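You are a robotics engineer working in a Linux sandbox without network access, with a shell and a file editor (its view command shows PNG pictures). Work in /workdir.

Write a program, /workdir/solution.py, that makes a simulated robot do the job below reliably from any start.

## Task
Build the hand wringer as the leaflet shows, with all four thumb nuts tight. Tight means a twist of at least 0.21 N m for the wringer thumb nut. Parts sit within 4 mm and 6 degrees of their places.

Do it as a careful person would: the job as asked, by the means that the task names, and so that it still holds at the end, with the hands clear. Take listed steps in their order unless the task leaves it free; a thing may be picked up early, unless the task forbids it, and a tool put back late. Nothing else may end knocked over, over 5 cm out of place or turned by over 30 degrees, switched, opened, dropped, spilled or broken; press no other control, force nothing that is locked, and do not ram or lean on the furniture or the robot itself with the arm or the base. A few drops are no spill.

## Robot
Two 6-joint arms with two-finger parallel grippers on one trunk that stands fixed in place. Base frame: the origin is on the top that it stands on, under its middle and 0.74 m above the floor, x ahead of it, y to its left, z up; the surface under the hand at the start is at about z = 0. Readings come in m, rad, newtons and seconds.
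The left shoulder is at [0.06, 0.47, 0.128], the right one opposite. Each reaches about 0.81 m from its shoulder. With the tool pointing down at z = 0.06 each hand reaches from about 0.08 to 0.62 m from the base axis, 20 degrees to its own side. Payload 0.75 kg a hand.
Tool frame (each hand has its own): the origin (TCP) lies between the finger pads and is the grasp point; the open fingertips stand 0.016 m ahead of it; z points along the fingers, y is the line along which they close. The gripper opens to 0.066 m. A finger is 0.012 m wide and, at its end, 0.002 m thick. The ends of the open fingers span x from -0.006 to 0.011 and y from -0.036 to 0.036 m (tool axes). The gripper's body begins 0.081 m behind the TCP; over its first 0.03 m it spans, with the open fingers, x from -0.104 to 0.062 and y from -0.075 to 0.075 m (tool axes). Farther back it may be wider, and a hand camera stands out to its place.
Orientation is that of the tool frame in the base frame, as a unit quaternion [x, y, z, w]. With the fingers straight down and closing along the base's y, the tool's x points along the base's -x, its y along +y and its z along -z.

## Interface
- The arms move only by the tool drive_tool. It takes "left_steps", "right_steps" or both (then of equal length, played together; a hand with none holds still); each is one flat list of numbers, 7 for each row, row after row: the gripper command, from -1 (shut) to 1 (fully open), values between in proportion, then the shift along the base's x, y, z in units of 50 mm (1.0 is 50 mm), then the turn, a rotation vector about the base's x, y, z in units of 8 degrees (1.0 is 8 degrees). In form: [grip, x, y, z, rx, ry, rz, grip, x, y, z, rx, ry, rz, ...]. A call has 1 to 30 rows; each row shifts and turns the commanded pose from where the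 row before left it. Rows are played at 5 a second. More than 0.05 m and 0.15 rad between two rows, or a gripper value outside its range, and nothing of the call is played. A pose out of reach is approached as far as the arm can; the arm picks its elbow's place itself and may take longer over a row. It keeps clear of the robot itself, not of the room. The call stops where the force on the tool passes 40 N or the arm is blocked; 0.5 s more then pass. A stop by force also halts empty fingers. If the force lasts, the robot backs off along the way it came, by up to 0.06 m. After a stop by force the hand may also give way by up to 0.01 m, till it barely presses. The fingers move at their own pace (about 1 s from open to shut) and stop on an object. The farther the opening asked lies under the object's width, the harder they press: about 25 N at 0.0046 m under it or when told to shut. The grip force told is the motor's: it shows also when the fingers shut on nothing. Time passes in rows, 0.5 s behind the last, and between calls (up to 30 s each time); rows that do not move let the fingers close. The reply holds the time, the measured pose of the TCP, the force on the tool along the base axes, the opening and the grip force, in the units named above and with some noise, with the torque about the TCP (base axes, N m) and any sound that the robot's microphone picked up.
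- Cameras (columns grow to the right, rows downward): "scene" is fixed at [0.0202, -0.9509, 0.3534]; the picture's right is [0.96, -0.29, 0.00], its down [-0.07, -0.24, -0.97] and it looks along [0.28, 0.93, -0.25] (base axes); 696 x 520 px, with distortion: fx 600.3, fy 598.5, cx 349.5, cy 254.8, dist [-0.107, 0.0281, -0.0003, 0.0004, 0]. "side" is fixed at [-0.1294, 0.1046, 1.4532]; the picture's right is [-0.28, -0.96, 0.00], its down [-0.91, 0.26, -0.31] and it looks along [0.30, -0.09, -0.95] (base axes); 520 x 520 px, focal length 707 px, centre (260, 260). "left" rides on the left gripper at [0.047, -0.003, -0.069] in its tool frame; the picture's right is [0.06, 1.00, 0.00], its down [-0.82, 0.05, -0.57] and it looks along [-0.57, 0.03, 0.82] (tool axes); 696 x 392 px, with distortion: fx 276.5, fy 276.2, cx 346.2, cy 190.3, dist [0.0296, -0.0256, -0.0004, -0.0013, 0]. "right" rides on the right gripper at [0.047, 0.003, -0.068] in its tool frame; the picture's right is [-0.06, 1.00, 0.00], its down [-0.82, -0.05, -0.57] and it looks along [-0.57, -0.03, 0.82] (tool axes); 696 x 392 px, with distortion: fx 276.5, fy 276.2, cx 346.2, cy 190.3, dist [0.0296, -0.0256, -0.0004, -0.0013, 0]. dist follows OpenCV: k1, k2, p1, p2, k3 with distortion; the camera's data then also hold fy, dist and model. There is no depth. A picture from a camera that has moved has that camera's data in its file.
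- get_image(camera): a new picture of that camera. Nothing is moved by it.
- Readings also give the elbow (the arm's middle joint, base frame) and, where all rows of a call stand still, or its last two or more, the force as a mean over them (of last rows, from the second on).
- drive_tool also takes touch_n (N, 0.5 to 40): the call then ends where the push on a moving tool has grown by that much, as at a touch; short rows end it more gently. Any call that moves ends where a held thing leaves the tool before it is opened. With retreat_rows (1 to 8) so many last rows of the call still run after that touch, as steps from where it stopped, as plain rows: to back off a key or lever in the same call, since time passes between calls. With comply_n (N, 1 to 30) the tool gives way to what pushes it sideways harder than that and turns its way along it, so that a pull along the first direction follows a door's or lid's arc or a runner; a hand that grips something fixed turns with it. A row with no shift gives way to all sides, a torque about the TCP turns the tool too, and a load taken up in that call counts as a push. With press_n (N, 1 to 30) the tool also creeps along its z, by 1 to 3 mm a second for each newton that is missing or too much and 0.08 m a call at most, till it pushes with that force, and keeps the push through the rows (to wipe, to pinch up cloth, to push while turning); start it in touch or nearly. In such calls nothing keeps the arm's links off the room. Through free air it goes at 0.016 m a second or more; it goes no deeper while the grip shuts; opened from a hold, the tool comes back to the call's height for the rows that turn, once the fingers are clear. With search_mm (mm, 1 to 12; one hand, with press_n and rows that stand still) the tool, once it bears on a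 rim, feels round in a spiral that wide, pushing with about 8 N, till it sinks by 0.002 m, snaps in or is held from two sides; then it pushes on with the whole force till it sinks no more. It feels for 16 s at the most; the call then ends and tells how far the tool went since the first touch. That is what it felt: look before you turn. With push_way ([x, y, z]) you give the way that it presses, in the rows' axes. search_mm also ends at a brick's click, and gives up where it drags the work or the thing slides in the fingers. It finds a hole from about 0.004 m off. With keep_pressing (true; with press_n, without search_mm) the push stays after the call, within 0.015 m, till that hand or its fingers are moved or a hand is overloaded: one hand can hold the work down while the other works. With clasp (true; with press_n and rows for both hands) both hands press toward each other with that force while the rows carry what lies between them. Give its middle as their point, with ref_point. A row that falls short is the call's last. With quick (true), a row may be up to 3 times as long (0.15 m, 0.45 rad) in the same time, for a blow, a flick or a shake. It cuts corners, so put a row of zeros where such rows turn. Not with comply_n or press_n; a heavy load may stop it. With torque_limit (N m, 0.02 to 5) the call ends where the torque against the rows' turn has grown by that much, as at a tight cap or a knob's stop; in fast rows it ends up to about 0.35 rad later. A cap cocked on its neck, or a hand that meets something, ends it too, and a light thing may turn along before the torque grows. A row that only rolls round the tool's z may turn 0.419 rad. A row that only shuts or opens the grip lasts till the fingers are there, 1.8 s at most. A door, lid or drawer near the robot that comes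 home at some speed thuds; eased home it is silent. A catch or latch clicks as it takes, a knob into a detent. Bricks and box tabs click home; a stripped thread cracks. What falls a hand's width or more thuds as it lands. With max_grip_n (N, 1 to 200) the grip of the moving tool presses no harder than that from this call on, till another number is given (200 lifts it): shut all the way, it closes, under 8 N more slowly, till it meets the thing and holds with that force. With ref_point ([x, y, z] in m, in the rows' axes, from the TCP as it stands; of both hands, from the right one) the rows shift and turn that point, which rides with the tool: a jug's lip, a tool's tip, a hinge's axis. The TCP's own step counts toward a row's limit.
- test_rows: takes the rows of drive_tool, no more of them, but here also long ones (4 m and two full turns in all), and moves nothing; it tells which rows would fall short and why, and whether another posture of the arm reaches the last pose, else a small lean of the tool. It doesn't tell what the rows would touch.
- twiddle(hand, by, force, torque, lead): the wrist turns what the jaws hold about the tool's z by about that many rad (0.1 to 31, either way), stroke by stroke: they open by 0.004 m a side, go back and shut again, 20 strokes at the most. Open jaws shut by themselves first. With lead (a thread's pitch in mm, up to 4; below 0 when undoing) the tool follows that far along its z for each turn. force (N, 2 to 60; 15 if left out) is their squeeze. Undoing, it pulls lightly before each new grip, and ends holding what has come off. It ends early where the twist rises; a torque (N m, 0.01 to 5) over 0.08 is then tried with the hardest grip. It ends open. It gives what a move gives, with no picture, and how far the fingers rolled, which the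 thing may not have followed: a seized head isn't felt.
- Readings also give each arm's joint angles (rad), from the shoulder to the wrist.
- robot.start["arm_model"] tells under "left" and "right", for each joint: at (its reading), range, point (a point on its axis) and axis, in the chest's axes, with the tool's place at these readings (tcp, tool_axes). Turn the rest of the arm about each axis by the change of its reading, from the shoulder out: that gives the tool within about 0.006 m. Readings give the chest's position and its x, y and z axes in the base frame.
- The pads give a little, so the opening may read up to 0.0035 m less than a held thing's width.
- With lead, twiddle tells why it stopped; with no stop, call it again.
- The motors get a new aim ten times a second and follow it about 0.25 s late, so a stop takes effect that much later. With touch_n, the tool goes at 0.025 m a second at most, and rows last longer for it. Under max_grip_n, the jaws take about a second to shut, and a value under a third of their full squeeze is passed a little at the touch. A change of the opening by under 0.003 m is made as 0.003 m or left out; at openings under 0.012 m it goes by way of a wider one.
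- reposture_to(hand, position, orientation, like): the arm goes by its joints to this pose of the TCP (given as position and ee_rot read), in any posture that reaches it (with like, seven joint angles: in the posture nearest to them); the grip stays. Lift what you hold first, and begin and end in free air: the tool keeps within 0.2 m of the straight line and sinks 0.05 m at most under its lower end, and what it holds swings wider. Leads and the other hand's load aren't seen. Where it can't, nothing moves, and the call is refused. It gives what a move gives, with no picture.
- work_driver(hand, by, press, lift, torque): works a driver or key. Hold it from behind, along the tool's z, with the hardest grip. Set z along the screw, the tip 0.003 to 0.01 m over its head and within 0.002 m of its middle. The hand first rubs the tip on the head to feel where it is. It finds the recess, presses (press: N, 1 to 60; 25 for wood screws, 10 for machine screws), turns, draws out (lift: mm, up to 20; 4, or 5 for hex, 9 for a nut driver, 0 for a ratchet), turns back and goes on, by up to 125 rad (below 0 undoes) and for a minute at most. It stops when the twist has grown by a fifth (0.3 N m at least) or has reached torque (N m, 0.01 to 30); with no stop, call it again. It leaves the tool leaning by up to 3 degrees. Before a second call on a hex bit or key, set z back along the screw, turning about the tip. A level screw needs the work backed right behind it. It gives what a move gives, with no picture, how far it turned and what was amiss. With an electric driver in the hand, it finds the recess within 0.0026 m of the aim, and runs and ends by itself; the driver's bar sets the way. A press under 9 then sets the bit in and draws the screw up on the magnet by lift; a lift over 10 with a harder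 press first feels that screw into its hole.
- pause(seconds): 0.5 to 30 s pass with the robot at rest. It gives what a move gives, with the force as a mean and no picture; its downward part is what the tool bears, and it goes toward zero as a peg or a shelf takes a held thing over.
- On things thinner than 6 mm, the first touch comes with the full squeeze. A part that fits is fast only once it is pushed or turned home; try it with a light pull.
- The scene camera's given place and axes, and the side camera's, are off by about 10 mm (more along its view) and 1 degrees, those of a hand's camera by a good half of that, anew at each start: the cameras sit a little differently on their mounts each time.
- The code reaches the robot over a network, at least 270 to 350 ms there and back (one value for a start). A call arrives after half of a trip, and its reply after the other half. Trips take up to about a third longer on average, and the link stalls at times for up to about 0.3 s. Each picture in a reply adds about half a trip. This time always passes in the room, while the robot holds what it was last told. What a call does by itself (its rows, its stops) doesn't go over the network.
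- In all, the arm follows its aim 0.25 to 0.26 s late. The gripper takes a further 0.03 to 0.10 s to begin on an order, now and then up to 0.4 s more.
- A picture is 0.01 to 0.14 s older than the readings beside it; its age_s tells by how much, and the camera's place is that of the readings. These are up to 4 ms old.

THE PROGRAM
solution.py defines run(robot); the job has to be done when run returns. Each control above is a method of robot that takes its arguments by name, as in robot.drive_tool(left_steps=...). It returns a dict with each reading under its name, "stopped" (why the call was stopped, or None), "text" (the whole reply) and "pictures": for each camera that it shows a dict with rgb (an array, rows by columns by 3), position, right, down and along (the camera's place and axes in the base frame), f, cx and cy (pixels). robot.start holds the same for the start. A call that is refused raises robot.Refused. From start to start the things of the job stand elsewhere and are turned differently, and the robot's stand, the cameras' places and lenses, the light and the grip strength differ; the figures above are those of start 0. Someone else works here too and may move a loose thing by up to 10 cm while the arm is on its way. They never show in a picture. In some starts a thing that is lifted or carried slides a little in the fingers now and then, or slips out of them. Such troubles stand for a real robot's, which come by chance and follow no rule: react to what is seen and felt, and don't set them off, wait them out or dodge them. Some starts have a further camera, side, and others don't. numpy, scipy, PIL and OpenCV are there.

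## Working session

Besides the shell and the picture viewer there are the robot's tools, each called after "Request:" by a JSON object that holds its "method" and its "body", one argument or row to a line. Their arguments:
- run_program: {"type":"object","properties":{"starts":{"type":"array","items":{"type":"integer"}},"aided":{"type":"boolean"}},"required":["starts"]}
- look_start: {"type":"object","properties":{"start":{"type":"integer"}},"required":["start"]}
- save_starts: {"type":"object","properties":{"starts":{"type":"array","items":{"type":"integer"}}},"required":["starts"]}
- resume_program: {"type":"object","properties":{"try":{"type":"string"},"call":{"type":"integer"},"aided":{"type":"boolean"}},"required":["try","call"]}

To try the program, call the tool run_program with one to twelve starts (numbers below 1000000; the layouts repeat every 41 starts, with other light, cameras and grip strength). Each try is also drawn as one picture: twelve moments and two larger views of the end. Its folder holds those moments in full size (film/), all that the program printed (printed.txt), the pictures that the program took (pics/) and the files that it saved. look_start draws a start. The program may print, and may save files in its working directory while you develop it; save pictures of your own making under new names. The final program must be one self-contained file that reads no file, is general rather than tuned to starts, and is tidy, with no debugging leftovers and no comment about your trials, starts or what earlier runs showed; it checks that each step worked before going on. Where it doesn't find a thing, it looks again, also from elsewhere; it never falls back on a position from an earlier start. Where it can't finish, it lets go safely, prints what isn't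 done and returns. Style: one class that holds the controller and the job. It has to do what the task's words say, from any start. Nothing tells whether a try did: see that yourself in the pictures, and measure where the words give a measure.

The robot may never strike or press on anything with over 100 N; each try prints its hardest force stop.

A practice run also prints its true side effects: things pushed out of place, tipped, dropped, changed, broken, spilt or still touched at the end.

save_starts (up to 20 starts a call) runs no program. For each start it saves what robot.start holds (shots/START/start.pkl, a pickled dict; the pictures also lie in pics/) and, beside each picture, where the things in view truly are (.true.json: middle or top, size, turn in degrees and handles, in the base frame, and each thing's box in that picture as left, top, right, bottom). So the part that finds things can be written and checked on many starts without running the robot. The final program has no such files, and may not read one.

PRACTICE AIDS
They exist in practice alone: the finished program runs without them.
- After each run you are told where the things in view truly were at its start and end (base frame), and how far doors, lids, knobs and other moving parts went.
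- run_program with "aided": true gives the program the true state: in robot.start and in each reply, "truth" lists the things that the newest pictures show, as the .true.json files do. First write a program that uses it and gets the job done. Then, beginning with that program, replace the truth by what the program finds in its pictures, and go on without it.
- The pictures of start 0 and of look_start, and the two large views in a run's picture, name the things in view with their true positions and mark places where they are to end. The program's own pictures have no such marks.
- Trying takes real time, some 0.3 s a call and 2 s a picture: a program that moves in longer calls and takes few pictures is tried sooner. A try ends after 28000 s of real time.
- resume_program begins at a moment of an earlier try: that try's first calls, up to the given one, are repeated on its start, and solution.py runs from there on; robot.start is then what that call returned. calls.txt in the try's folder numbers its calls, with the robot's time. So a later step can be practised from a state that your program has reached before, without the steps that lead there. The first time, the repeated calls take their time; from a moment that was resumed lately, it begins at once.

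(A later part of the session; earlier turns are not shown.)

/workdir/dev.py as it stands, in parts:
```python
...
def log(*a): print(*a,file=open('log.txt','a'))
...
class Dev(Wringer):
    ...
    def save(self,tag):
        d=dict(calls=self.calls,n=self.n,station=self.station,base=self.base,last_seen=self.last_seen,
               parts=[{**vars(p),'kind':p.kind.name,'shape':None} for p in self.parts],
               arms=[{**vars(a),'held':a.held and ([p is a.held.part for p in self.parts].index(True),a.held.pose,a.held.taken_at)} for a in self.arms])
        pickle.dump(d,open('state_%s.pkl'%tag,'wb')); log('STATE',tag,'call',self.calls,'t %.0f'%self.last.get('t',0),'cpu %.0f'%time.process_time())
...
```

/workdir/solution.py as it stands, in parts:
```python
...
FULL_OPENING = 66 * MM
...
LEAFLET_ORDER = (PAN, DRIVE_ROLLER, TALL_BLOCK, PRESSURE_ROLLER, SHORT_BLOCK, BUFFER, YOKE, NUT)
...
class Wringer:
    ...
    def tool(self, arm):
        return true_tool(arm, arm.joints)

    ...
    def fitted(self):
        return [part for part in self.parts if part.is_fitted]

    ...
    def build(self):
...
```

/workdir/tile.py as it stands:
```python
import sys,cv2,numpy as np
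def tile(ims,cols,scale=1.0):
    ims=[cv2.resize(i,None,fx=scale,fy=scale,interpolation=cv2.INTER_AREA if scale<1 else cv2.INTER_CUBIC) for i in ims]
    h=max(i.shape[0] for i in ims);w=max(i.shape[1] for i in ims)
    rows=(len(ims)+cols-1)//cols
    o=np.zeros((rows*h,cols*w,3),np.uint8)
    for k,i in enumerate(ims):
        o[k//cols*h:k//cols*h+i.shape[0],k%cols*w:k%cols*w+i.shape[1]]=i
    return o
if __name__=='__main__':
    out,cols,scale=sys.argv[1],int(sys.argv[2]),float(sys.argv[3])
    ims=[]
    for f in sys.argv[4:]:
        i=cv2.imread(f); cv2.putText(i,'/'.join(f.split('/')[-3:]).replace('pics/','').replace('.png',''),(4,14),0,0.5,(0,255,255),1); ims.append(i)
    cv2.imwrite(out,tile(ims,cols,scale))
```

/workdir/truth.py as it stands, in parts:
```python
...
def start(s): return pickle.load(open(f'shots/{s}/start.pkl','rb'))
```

```bash
cd /workdir && cat src/h_parts.py
```

```text
# ---------------------------------------------------------------- the wringer and its parts (mm)
# The station's frame lies on the mat under the middle of the wringer's base: x to the rear, y along the rollers.

ROD_X, ROD_Y, ROD_TOP = 28.0, 98.4, 166.4
ROD_PLACES = [(x, y) for y in (ROD_Y, -ROD_Y) for x in (ROD_X, -ROD_X)]
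PLATE_TOP, PEDESTAL_TOP = 14.6, 55.8
NUT_LOOSE, NUT_TIGHT, NUT_ABOVE_BAR = 162.0, 154.3, 163.0
CRADLE_SEAT = 36 * MM
PAD = np.array([3, 0, 9]) * MM
FULL_OPENING = 66 * MM


def bearing_block(y, bottom, top, lower_notch, upper_notch):
    return [(-40, -5.8, y - 10, y + 10, bottom, top), (5.8, 40, y - 10, y + 10, bottom, top),
            (-5.8, 5.8, y - 10, y + 10, bottom + lower_notch, top - upper_notch)]


def bores(places, levels, radius=4.6):
    return [((x, y, level), radius) for x, y in places for level in levels]


STATION = make_shape(
    [(-60, 60, -121.3, 121.3, 0, PLATE_TOP), (-63.8, -60, -50.2, 50.2, 5.5, PLATE_TOP),
     (-47.3, -44.9, -59.8, 59.8, PLATE_TOP, 17.2), (44.9, 47.3, -59.8, 59.8, PLATE_TOP, 17.2),
     *bearing_block(ROD_Y, PLATE_TOP, PEDESTAL_TOP, 0, 5.6), *bearing_block(-ROD_Y, PLATE_TOP, PEDESTAL_TOP, 0, 5.6)],
    [((x, y, (PEDESTAL_TOP + 165) / 2), 2, 3.9, 165 - PEDESTAL_TOP) for x, y in ROD_PLACES],
    rings=bores(ROD_PLACES, [145.3], 3.9) + bores(ROD_PLACES, [ROD_TOP], 2.95), spacing=5)
MAT = make_shape([(-235, 100, -430, 430, -9, 0)], spacing=10)
FIXTURES = make_shape([(x - 17, x + 17, y - 7, y + 7, 0, 44) for x in (-180, -100) for y in (194, 386)],
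                      [((-100, -200 - 55 * k, 4), 2, 4, 8) for k in range(4)], spacing=4)
LEAFLET = make_shape([(0, 5, -215, 215, 0, 310)], spacing=30)
LEAFLET_POSE = frame((0.105, 0, -MAT_TOP), turn(Y * np.radians(29.5)))
ROBOT_FEET = make_shape([], [((0, 0, 250), 2, 60, 500)] + [((60, y, z), 2, radius, length) for y in (470, -470)
                                                           for z, radius, length in ((70, 90, 140), (110, 112, 100))], spacing=30)
WALLS = make_shape([(0, 700, 660, 665, 0, 500), (0, 700, -665, -660, 0, 500), (700, 705, -660, 660, 0, 500)], spacing=50)
UNSEEN_CLUTTER = make_shape([(150, 700, -600, 600, 185, 195), (580, 590, -600, 600, 195, 330)], spacing=50)

FINGER = [(-3, 11.5, 0, 4, 10, 16), (-6, 12.5, 0, 7.5, 3, 10), (-9, 14, 0, 12, -7, 3), (-14, 17, 1, 18, -20, -7),
          (-21, 22, 3, 23, -36, -20), (-27, 27, 4, 27, -79, -36)]
PALM = make_shape([(-23, 23, -76, 76, -102, -79), (23, 64, -14, 14, -102, -80), (40, 64, -14, 14, -80, -66),
                   (-104, -60, -22, 22, -135, -104), (-112, -23, -22, 22, -150, -114), (-35, 35, -35, 35, -220, -102)],
                  spacing=50)
PALM_CORNERS = [(64, 14, -66), (-104, 22, -104), (-112, 22, -114)]
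FOREARM = make_shape([], [((0, 0, -140), 2, 40, 340)], spacing=50)


@cache
def fingers_at(width_mm):
    return make_shape([(x0, x1, *sorted((side * (y0 + width_mm / 2), side * (y1 + width_mm / 2))), z0, z1)
                       for x0, x1, y0, y1, z0, z1 in FINGER for side in (-1, 1)], spacing=50)


def spins(axis, count, flip=None):
    """Turns about an axis in equal steps; with flip, each also after a half turn about that second axis."""
    turns = [turn(axis * 2 * np.pi * k / count) for k in range(count)]
    return frame(axes=np.array(turns + ([] if flip is None else [each @ turn(flip * np.pi) for each in turns])))


def grasps_about(closing, approach, width, points, pitches, shallower=(0,), cost=0.0):
    """Grasps across a width: pads on one of the points (or short of it), the approach pitched about the closing line."""
    found = []
    for point, pitch, short, side in product(np.array(points, float), pitches, shallower, (1, -1)):
        z = turn(closing * np.radians(pitch)) @ approach
        axes = np.c_[np.cross(side * closing, z), side * closing, z]
        found.append(Record(pose=frame((point - short * z) * MM - axes @ PAD, axes), width=width * MM,
                            cost=cost + 0.1 * short + np.linalg.norm(point - points[0]) / 40))
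    return found


def distinct(rotations, symmetries):
    """Those rotations of a part that differ by more than one of its symmetries."""
    kept = []
    for each in rotations:
        if not kept or np.einsum('aij,bij->ab', np.array(kept), each @ symmetries[:, :3, :3]).max() < 2.97:
            kept.append(each)
    return np.array(kept)


def make_kind(name, shape, colour, symmetries, grasps, places, way_in, squeeze=200, rests=(Z,), leans=(), mass=0.03,
              mark=None, usual=None, ledge=0, squash=0.0):
    """A kind of part. Its rests and leans are directions in it that may point up; its way in leads to its places.

    Its ledge is how deep it goes in between the pedestals, and its squash the share by which the fingers flatten it."""
    def turned(ups, step):
        return distinct([yawed(yaw) @ (swing(up, Z) if up @ Z > -0.9 else turn(X * np.pi))
                         for up in ups for yaw in range(0, 360, step)], symmetries)

    return Record(name=name, shape=shape, colour=colour, symmetries=symmetries, grasps=grasps, squeeze=squeeze, mass=mass,
                  places=frame(np.array(places) * MM), way_in=np.array(way_in) * MM, rests=turned(rests, 30),
                  attitudes=turned(rests + leans, 15 if radius_of(shape) > 0.03 else 30), mark=mark, usual=usual,
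                  rest_ups=np.concatenate([symmetries[:, :3, :3] @ up for up in rests]),
                  is_large=radius_of(shape) > 0.06, ledge=ledge * MM, squash=squash,
                  spin=unit(rotvec_of(symmetries[1])) if len(symmetries) > 4 else None)


def make_part(kind, pose):
    return Record(kind=kind, shape=kind.shape, pose=pose, is_fitted=False, is_tight=False, leeway=0)


def over_rods(bottom):
    return [(0, 0, ROD_TOP - bottom + 18), (0, 0, ROD_TOP - bottom + 6)]


NEAR_UPRIGHT = (0, 7.5, -7.5, 15, -15, 22.5, -22.5, 30, -30, 37.5, -37.5, 45, -45)
ALL_ROUND = NEAR_UPRIGHT + tuple(range(60, 301, 15))
ROLLER = [((0, 0, 0), 1, 19.9, 138.6), ((0, 0, 0), 1, 9, 174)]
WHEEL = ((0, -132, 0), 1, 28.5, 12)
ROLLER_LEANS = tuple(unit(Z + slope * Y) for slope in (0.16, -0.16, 0.32, -0.32))
BLOCK_BORES = [(-ROD_X, 0), (ROD_X, 0)]

PAN = make_kind(
    'drip pan',
    make_shape([(-41.6, 41.6, -85.1, 85.1, -8.5, -7), (-41.6, -40.2, -85.1, 85.1, -7, 6.9), (40.2, 41.6, -85.1, 85.1, -7, 6.9),
                (-40.2, 40.2, -85.1, -83.7, -7, 6.9), (-40.2, 40.2, 83.7, 85.1, -7, 6.9)],
               [((x, 0, 6.9), 1, 1.6, 168) for x in (-40.9, 40.9)] + [((0, y, 6.9), 0, 1.6, 81) for y in (-84.4, 84.4)],
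               spacing=4),
    'white', spins(Z, 2), grasps_about(X, -Z, 3, [(41, y, 4.5) for y in (0, 8, -8, 16, -16, 24, -24)], np.arange(-24, 25, 4)),
    [(-1.1, 0, PLATE_TOP + 8.5)], [(-105, 0, 58), (0, 0, 58), (0, 0, 51)], ledge=PEDESTAL_TOP - PLATE_TOP)
DRIVE_ROLLER = make_kind(
    'drive roller', make_shape([], ROLLER + [((0, -10, 0), 1, 5, 244), WHEEL], spacing=4),
    'cream and red', spins(Y, 24), grasps_about(X, -Z, 40, [(0, -26, -2)], NEAR_UPRIGHT),
    [(0, 0, 55.2)], [(0, 0, 132), (0, 0, 17)], leans=ROLLER_LEANS, ledge=7.5, usual=(-0.1, 0.29, 0.04),
    mark=(make_shape([], [WHEEL]), 'red'))
TALL_BLOCK = make_kind(
    'tall bearing block', make_shape(bearing_block(0, -20.3, 20.3, 5.5, 5.5), [], bores(BLOCK_BORES, (-20.3, 20.3))),
    'tan', spins(Z, 2, X),
    grasps_about(Y, -Z, 20, [(0, 0, 0), (14, 0, 0), (-14, 0, 0)], NEAR_UPRIGHT + (60, -60, 75, -75, 90), (4, 8, 12))
    + grasps_about(Y, -Z, 20, [(30, 0, 8), (-30, 0, 8)], (0, 15, -15, 30, -30, 45, -45, 60, -60), (0, 5), 0.9)
    + grasps_about(Z, -Y, 41, [(15, 0, 0), (-15, 0, 0)], NEAR_UPRIGHT + (60, -60, 75, -75, 90), (0, 4), 0.5),
    [(0, y, 76.3) for y in (ROD_Y, -ROD_Y)], over_rods(PEDESTAL_TOP), rests=(Z, X, Y))
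PRESSURE_ROLLER = make_kind(
    'pressure roller', make_shape([], ROLLER + [((0, 0, 0), 1, 5, 224)], spacing=4),
    'cream', spins(Y, 24, Z), grasps_about(X, -Z, 40, [(0, 0, -2)], NEAR_UPRIGHT),
    [(0, 0, 96.3)], [(0, 0, 91), (0, 0, 17)], leans=ROLLER_LEANS, ledge=7.5, usual=(-0.18, 0.29, 0.04))
SHORT_BLOCK = make_kind(
    'short bearing block', make_shape(bearing_block(0, -9.8, 9.8, 5.4, 0), [], bores(BLOCK_BORES, (-9.8, 9.8))),
    'brown', spins(Z, 2),
    grasps_about(Y, -Z, 20, [(0, 0, 0), (14, 0, 0), (-14, 0, 0)], ALL_ROUND, (1, 4, 7))
    + grasps_about(Y, -Z, 20, [(30, 0, 0), (-30, 0, 0)], (0, 15, -15, 30, -30, 45, -45, 60, -60), (1, 4), 0.9)
    + grasps_about(Z, -Y, 20, [(15, 0, 0), (-15, 0, 0)], range(0, 360, 15), (1, 4), 0.5),
    [(0, y, 106.8) for y in (ROD_Y, -ROD_Y)], over_rods(96.8), rests=(Z, X, Y, -Z))
BUFFER = make_kind(
    'rubber buffer',
    make_shape([], [((0, 0, 0), 2, 8.9, 17.6), ((0, 0, 0), 2, 4.6, 19.6)], bores([(0, 0)], (-9.8, 9.8)), spacing=2),
    'red', spins(Z, 24, X), grasps_about(Y, -Z, 18, [(0, 0, 0)], NEAR_UPRIGHT + (60, -60, 75, -75, 90), (1, 3, 5)),
    [(x, y, 126.8) for x, y in ROD_PLACES], over_rods(116.8), squeeze=3.5, squash=0.055, rests=(Z, X), leans=(unit(X + 1.5 * Z),))
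YOKE = make_kind(
    'yoke', make_shape([(-40, 40, 85.6, 111, -9.7, -0.3), (-40, 40, -111, -85.6, -9.7, -0.3),
                        (-14.8, 14.8, -85.6, 85.6, -9.2, 9.2)], [], bores(ROD_PLACES, (-9.7, -0.3)), spacing=4),
    'green', spins(Z, 2), grasps_about(X, -Z, 30, [(0, 0, 0), (0, 12, 0), (0, -12, 0)], NEAR_UPRIGHT, (1, 4)),
    [(0, 0, 146.8)], over_rods(136.8))
NUT = make_kind(
    'thumb nut', make_shape([], [((0, 0, 2), 2, 13.5, 11), ((0, 0, -5.5), 2, 8, 4)],
                            bores([(0, 0)], (-7.5, 7.5), 4.25), spacing=2),
    'brass', spins(Z, 24), grasps_about(Y, -Z, 27.5, [(0, 0, 2)], ALL_ROUND, (0, 2, 4))
    + grasps_about(Y, -Z, 27.5, [(0, 0, 2)], (142.5, 150, -150, -142.5), (5.7, 7)),
    [(x, y, NUT_LOOSE) for x, y in ROD_PLACES], over_rods(NUT_LOOSE - 7.5), rests=(Z, X, -Z),
    leans=(unit(X + 2 * Z), unit(X + 0.8 * Z)))
HUB_RIM = make_shape([], [((0, 0, 0), 2, 0.1, 0.1)], rings=bores([(0, 0)], [7.5], 8), spacing=2)
NUT_OVERTURNED = frame(4 * MM * Z, turn(X * np.pi))
LEAFLET_ORDER = (PAN, DRIVE_ROLLER, TALL_BLOCK, PRESSURE_ROLLER, SHORT_BLOCK, BUFFER, YOKE, NUT)
```

```bash
cd /workdir && for d in runs/0{21,23,25,27,33}_*; do [ -f $d/log.txt ] && awk -v d=$d '/^STATE/{s=$2} / plan /{p=$2" "$3; n=0} /^     [lr] t=/{n++; last=$4} /!! .*left the tool/{print d, s, p, "calls since plan:", n, $5,$6,$7}' $d/log.txt; done | sed 's/runs\///' | head -70; grep -h "left the tool" runs/026_*/printed.txt | head
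```

```text
021_start2 drip0 tall bearing calls since plan: 5 row 5 (right
021_start2 drip0 tall bearing calls since plan: 6 row 6 (right
021_start2 thumb3 thumb nut calls since plan: 5 row 12 (right
021_start37 yoke0 yoke left calls since plan: 5 row 5 (left
025_start64 thumb3 thumb nut calls since plan: 3 row 5 (right
025_start69 short0 short bearing calls since plan: 4 row 1 (right
027_start87 yoke0 yoke left calls since plan: 5 row 5 (left
027_start90 drive0 drive roller calls since plan: 7 row 5 (left
033_start1028 thumb1 thumb nut calls since plan: 4 row 5 (right
033_start1072 rubber1 rubber buffer calls since plan: 26 row 7 (right
the left arm was stopped: stopped in row 5 (left hand): the held thing left the tool; the commanded pose is now the measured one
the left arm was stopped: stopped in row 5 (left hand): the held thing left the tool; the commanded pose is now the measured one
the right arm was stopped: stopped in row 4 (right hand): the held thing left the tool; the commanded pose is now the measured one
the left arm was stopped: stopped in row 5 (left hand): the held thing left the tool; the commanded pose is now the measured one
the left arm was stopped: stopped in row 6 (left hand): the held thing left the tool; the commanded pose is now the measured one
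the left arm was stopped: stopped in row 4 (left hand): the held thing left the tool; the commanded pose is now the measured one
```

```bash
cd /workdir && cat src/j_plan.py
```

```text
# ---------------------------------------------------------------- choosing grasps and places to look from

PICK_BACK, PLACE_BACK, LIFT = 50 * MM, 30 * MM, 35 * MM
PICK_GAP, PLACE_GAP = 6 * MM, 3.5 * MM
NUT_OPENING, NUT_GRIP_DEPTH, STROKE_STEP = 35 * MM, 6.5, 0.135
RELAY_SPOTS = [(x, y, 0) for x in (-0.19, -0.15, -0.11) for y in np.arange(-0.3, 0.16, 0.03)]


def posture_costs(arm, room, tools, width, goal, leeway):
    """How awkward tool poses at a goal are, along with the way to them and back from them; infinite where out of reach."""
    costs = np.full(len(tools), np.inf)
    index = np.flatnonzero(tools[:, 2, 2] < -np.cos(np.radians(goal.lean)))
    corners = [(x, width / MM / 2 + 4, 16) for x in (-3, 11.5)] + PALM_CORNERS
    corners = np.array([(x, side * y, z) for x, y, z in corners for side in (-1, 1)]) * MM
    corners = corners @ tools[index, :3, :3].swapaxes(1, 2) + tools[index, None, :3, 3]
    index, least = index[height_over_ground(room, corners).min(1) > 1 * MM - leeway], -15 * leeway
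    joints, spare = readings_for(arm, tools[index])
    index, joints, spare = index[spare > least], joints[spare > least], spare[spare > least]
    tools = tools[index]
    for each in [backed_off(tools, goal.back)] + [shifted(tools, offset) for offset in goal.way]:
        other, other_spare = readings_for(arm, each)
        spare = np.where(abs(other - joints).max(-1, initial=0) < 1.5, np.minimum(spare, other_spare), -1)
    looking_down = -tools[:, 2, :3] @ arm.mount[:3, 2]
    costs[index] = np.where(spare > least, 2.5 * (1 + tools[:, 2, 2]) + 1.0 * (1 - looking_down)
                            + 3.0 * goal.needs_top_view * ramp(looking_down, 0.55, 0.4)
                            + 14 * np.maximum(0.3 - spare, 0) ** 2 + 0.02 * joints[:, 5] ** 2, np.inf)
    for each in room.shunned:
        is_near = np.linalg.norm(tools[:, :3, 3] - each[:3, 3], axis=1) < 0.03
        costs[index] += 0.8 * is_near * ramp(np.einsum('nij,ij->n', tools[:, :3, :3], each[:3, :3]), 2.6, 2.95)
    return costs


def crowding(room, tool, width, way, back, leeway):
    """How tight it gets for the hand at a pose, on its way there and on its way back; infinite where it would touch."""
    corners = [tool] + [shifted(tool, offset) for offset in way[::-1]]
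    path = [tool[None], line_between(tool, backed_off(tool, back), 16 * MM)]
    path, cost = np.concatenate(path + [line_between(a, b, 28 * MM) for a, b in zip(corners, corners[1:])]), 0
    for body, weight, enough in zip(hand_bodies(width), (1.2, 3.0), (5 * MM, 11 * MM)):
        least = enough
        for each in path:
            least = min(least, clearance(room, [body], each))
            if least < 1.2 * MM - leeway:
                return np.inf
        cost += weight * (1 - least / enough) ** 2
    return cost


def cheapest(estimates, cost_of, tries):
    """The least cost and its index, where no cost is under its estimate; options with good estimates are tried first."""
    best = (np.inf, 0)
    for index in np.argsort(estimates)[:tries]:
        if estimates[index] + 0.1 >= best[0]:
            break
        best = min(best, (cost_of(index), index))
    return best


def make_goal(poses, way, costs=0.0, lean=61, is_source=False, is_final=False, needs_top_view=False):
    """Poses that a part may be taken from or put in, with the way to them and how far the tool may lean there."""
    return Record(poses=poses, way=way, costs=costs, lean=lean, is_final=is_final, needs_top_view=needs_top_view, approaches={},
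                  back=PICK_BACK if is_source else PLACE_BACK, gap=PICK_GAP if is_source else PLACE_GAP)


def make_approach(arm, room, goal, grasps, leeway=0):
    """The ways to bring the hand to a goal: estimates by grasp and pose, and the best free one for a grasp.

    The leeway (m) is taken off the usual margins."""
    tools = goal.poses @ np.array([each.pose for each in grasps])[:, None]
    narrowest = min(each.width for each in grasps) + 2 * goal.gap
    costs = posture_costs(arm, room, tools.reshape(-1, 4, 4), narrowest, goal, leeway)
    costs = costs.reshape(tools.shape[:2]) + goal.costs

    @cache
    def best_with(g):
        width = grasps[g].width + 2 * goal.gap
        return cheapest(costs[g], lambda k: costs[g, k] + crowding(room, tools[g, k], width, goal.way, goal.back, leeway), 16)

    return Record(costs=costs, best_with=best_with)


def approach_to(arm, room, goal, kind, leeway=0):
    if arm.hand not in goal.approaches:
        goal.approaches[arm.hand] = make_approach(arm, room, goal, kind.grasps, leeway)
    return goal.approaches[arm.hand]


def ways_to_pick(arm, room, part):
    source = make_goal(part.pose @ part.kind.symmetries, [LIFT * Z], lean=61 + 3 * part.leeway / MM, is_source=True)
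    return approach_to(arm, room, source, part.kind, part.leeway)


def plan_transfer(arm, room, part, goal):
    """The best grasp for one hand to take a part to a goal; its cost is infinite if there is none."""
    kind = part.kind
    pick, place = ways_to_pick(arm, room, part), approach_to(arm, room, goal, kind)
    own = np.array([each.cost for each in kind.grasps])

    def cost_of(g):
        picking = pick.best_with(g)[0]
        return picking if picking == np.inf else own[g] + picking + place.best_with(g)[0]

    cost, g = cheapest(own + pick.costs.min(1) + place.costs.min(1), cost_of, 120)
    grasp = kind.symmetries[pick.best_with(g)[1]] @ kind.grasps[g].pose if cost < np.inf else None
    return Record(cost=cost, arm=arm, part=part, grasp=grasp, width=kind.grasps[g].width)


def picking_cost(arm, room, part):
    pick = ways_to_pick(arm, room, part)
    return cheapest(pick.costs.min(1), lambda g: pick.best_with(g)[0], 120)[0]


def is_under(things, station, part):
    """Whether a part would meet one of some things if it were lifted straight up."""
    room = make_room(things, station)
    return min(clearance(room, [part], frame(height * Z)) for height in np.arange(14, 50, 6) * MM) < 3 * MM


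def way_up(arm, room, tool, is_covered):
    """Poses that lift a laden hand off the ground; where something hangs over its part, by way of the freest side."""
    def merit(way):
        gaps = [clearance(room, hand_bodies(arm.width, arm.held), each)
                for a, b in zip(way, way[1:]) for each in line_between(a, b, 5 * MM)]
        return readings_for(arm, way)[1].min() > 0, min(gaps) + np.mean(gaps) / 5

    sides = [30 * MM * yawed(yaw) @ X for yaw in range(0, 360, 30)]
    ways = [shifted(tool, np.array([5 * MM * Z, side + 5 * MM * Z, side + LIFT * Z])) for side in sides]
    return max(ways, key=merit) if is_covered else [shifted(tool, LIFT * Z)]


def onward_costs(arm, room, kind, variants, onward):
    """What it costs one hand to take a part on to a goal, for each of some poses that are given in all their symmetries."""
    place = approach_to(arm, room, onward, kind)
    placing = place.costs.min(1) + [each.cost for each in kind.grasps]
    useful = [g for g in np.argsort(placing)[:150] if placing[g] < np.inf]
    if onward.is_final:
        useful = list(islice((g for g in useful if place.best_with(g)[0] < np.inf), 40))
        placing[useful] = [place.best_with(g)[0] + kind.grasps[g].cost for g in useful]
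    if not useful:
        return np.full(len(variants), np.inf)
    grasps, source = [kind.grasps[g] for g in useful], make_goal(variants.reshape(-1, 4, 4), [LIFT * Z], is_source=True)
    estimates = (make_approach(arm, room, source, grasps).costs + placing[useful, None]).reshape(len(grasps), *variants.shape[:2])

    def cost_of(p, index):
        g, s = divmod(index, variants.shape[1])
        width = grasps[g].width + 2 * PICK_GAP
        return estimates[g, p, s] + crowding(room, variants[p, s] @ grasps[g].pose, width, source.way, PICK_BACK, 0)

    return np.array([cheapest(estimates[:, p].ravel(), partial(cost_of, p), 6)[0] for p in range(len(variants))])


def relay_goal(arms, room, kind, station, onward):
    """Poses on the mat from which one of the hands can take a part on to a goal, with what that will cost."""
    spots = carry(station, RELAY_SPOTS)
    low = room.points[room.points[:, 2] < 0.12, :2]
    free = np.array([np.linalg.norm(low - spot[:2], axis=1).min() for spot in spots]) - radius_of(kind.shape)
    appeal, chosen = np.minimum(free, 0.04) - 0.08 * abs(spots[:, 1]), []
    for _ in range(5):
        chosen.append(np.argmax(np.where(free > 8 * MM, appeal, -9)))
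        appeal -= 0.03 * np.exp(-np.sum((spots - spots[chosen[-1]]) ** 2, axis=1) / 0.06 ** 2)
    poses = np.array([grounded(station, kind.shape, frame(spots[k], axes)) for k in chosen for axes in kind.rests])
    variants = poses[:, None] @ kind.symmetries
    costs = np.min([onward_costs(arm, room, kind, variants, onward) for arm in arms], axis=0)
    costs += np.repeat(np.where(free[chosen] > 8 * MM, 10 * np.maximum(0.04 - free[chosen], 0), np.inf), len(kind.rests))
    is_useful = costs < np.inf
    return make_goal(variants[is_useful].reshape(-1, 4, 4), [25 * MM * Z], np.repeat(costs[is_useful], len(kind.symmetries)))


LOOKING_AXES = np.array([turn(np.radians(tilt) * yawed(azimuth) @ X) @ yawed(roll) @ np.diag([-1.0, 1, -1])
                         for tilt in (0, 15, 30, 45, 58) for azimuth in range(0, 360 if tilt else 1, 22)
                         for roll in range(0, 360, 30)])


def viewpoints(arm, points, distance, direction):
    """Joint angles from which the hand's camera sees the points past the fingers, the best along the direction first."""
    rays = LOOKING_AXES @ unit(30 * MM * Z - arm.mount[:3, 3])
    middle = (points.min(0) + points.max(0)) / 2
    tools = frame(middle - distance * rays - LOOKING_AXES @ arm.mount[:3, 3], LOOKING_AXES)
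    joints, spare = readings_for(arm, tools)
    on_tool = (points - tools[:, None, :3, 3]) @ LOOKING_AXES
    hidden = 1 - falls_on(arm.window.usable, project(arm.window, on_tool.reshape(-1, 3))).reshape(len(tools), -1).mean(1)
    costs = (12 * np.sum((rays - unit(direction)) ** 2, axis=1) + 5 * hidden + 12 * np.maximum(0.3 - spare, 0) ** 2
             + 0.3 * np.linalg.norm(joints - arm.joints, axis=1))
    return [joints[k] for k in np.argsort(costs) if spare[k] > 0]


def blur_of(view, shape, pose, covers, focus, belief):
    """How unsure (m) a fit in this view leaves the level position of a shape at a focus."""
    edges = visible_edges(view, shape, pose, covers)
    slopes = edge_slopes(view, edges, pose, focus)
    return np.sqrt(np.trace(np.linalg.inv(slopes.T * edges.weights * 0.1 @ slopes + belief)[:2, :2]))


def sighting_poses(arm, tool, station, things, focus):
    """Poses near that of a laden tool, first those from which the camera sees most of the station near a focus."""
    view, scored = Record(**{**vars(arm.window), 'pose': arm.mount}), []
    mask_fingers(view, frame(), arm.width)
    for x, y, z in product((-0.015, 0, 0.015, 0.03), (-0.05, -0.025, 0, 0.025, 0.05), (0, 0.02)):
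        offset = x * unit(tool[:3, 0] * (1, 1, 0)) + y * unit(tool[:3, 1] * (1, 1, 0)) + z * Z
        view.pose = shifted(tool, offset) @ arm.mount
        covers = [*placed_on(shifted(tool, offset), [arm.held]), *things]
        scored.append((blur_of(view, STATION, station, covers, focus, firmness(2, 0.6)) + 0.004 * np.linalg.norm(offset),
                       tuple(offset)))
    return [shifted(tool, np.array(offset)) for _, offset in sorted(scored)]


def turning_stroke(arm, room, nut, leans=(0, 12, -12, 24, -24, 36, -36, 48, -48)):
    """Tool poses that go clockwise round a tight nut's axis, as far as the arm and the yoke's bar allow."""
    best, (fingers, palm) = (-np.inf, []), hand_bodies(NUT_OPENING)
    for lean in np.radians(leans):
        axes = turn(Y * lean) @ np.diag([-1.0, 1, -1])
        depth = (NUT_GRIP_DEPTH - 5.2 * abs(np.sin(lean))) / np.cos(lean)
        grasp = frame((2 * Z - axes @ (4, 0, 16 - depth)) * MM, axes)
        tools = nut @ frame(axes=spun(2, -STROKE_STEP * np.arange(80))) @ grasp
        joints, spare = readings_for(arm, tools)
        spare, run = np.minimum(spare, readings_for(arm, shifted(tools, LIFT * Z))[1] + 0.1), []
        for index, tool in enumerate(tools):
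            if (spare[index] < 0.12 or clearance(room, [palm], tool) < 10 * MM
                    or clearance(room, [fingers], shifted(tool, 3 * MM * Z)) < 3 * MM):
                run = []
                continue
            run = run[-27:] + [index] if run and abs(joints[index] - joints[index - 1]).max() < 0.4 else [index]
            merit = np.log(len(run)) - 0.6 * abs(lean) + min(spare[run].min(), 0.3)
            best = max(best, (merit, tools[run]), key=lambda each: each[0])
    return best[1]


def patch_around(centre, half):
    return np.array([np.add(centre, (x, y, 0)) for x, y in product(np.linspace(-half, half, 5), repeat=2)])
```

```bash
cd /workdir && cat >> dev.py <<'EOF'
class Dropper(Dev):
    """practice only: opens the fingers in mid-carry once for each kind, to try the recovery"""
    def __init__(self,robot,kinds=LEAFLET_ORDER):
        super().__init__(robot)
        self.rng=np.random.default_rng(int(abs(robot.start['pictures']['scene']['position'][0])*1e7))
        self.due={k.name:int(self.rng.integers(len(k.places))) for k in kinds}; self.armed=False
    def pick(self,plan):
        super().pick(plan); k=plan.part.kind
        self.armed=k.name in self.due and self.due[k.name]<=sum(p.kind is k for p in self.fitted()) and self.current is k
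    current=None
    def install(self,kind,place): self.current=kind; super().install(kind,place)
    def drive(self,arm,rows,**o):
        if not (self.armed and arm.held and len(rows)>6): return super().drive(arm,rows,**o)
        self.armed=False; kind=arm.held.part.kind; del self.due[kind.name]
        n=int(self.rng.integers(2,5)); g=2*min((arm.width+0.014)/FULL_OPENING,1)-1
        steps=[float(v) for i,row in enumerate(rows[:n+2]) for v in (-1 if i<n else g,*row[:3]/0.05,*np.degrees(row[3:])/8)]
        self.robot.drive_tool(**{arm.hand+'_steps':steps}); self.calls+=1
        super().drive(arm,[np.zeros(6)]*3)
        log('NOTE DROP %s %.0f'%(kind.name.split()[0],self.tool(arm)[2,3]*1e3))
        return {'stopped':'dropped'}
EOF
cat > /tmp/sol_drop.py <<'EOF'
import sys; sys.path.insert(0,'/workdir')
from dev import *
def run(robot):
    try:
        w=Dropper(robot); w.until=4200; w.limit=11
        w.tighten_nuts=lambda: w.save('nuts')
        w.build(); w.save('end')
    except Exception: log(traceback.format_exc())
EOF
cat vis.py | head -20; cp /tmp/sol_drop.py solution.py; python -c "
import solution; print('ok')"
```

```text
import glob
for f in sorted(glob.glob('/workdir/src/[a-y]_*.py')): exec(compile(open(f).read(),f,'exec'))
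import pickle,json
from tile import tile
np.set_printoptions(precision=3,suppress=True,linewidth=200)
def draw(view,items,scale=2,gamma=0.8,dim=False):
    im=(255*(view.rgb[...,::-1]/255)**gamma).astype(np.uint8)
    if dim: im[~view.usable]//=2; im[~view.usable,0]+=60
    im=cv2.resize(im,None,fx=scale,fy=scale,interpolation=cv2.INTER_CUBIC)
    for px,col in items:
        for p in px:
            if abs(p).max()<5000: cv2.circle(im,tuple(int(v) for v in ((p+.5)*scale-.5)*16),12,col,-1,cv2.LINE_AA,4)
    return im
def around(v,shape,pose,scale=3,size=160,covers=(),text='',extra=(),dim=False):
    c=project(v,pose[:3,3]); im=draw(v,[(visible_edges(v,shape,pose,covers).pixels,(0,255,0)),*extra],scale,dim=dim)
    x,y=(np.clip(c-size/2,0,np.array(v.usable.shape[::-1])-size)*scale).astype(int); im=im[y:y+int(size*scale),x:x+int(size*scale)].copy()
    cv2.putText(im,text,(3,14),0,.45,(255,255,0),1); return im
def loadlog(run):
    L=pickle.load(open(glob.glob('/workdir/runs/%s/log.pkl'%run)[0],'rb')); out=[]; last=None
    for e in L:
ok
```

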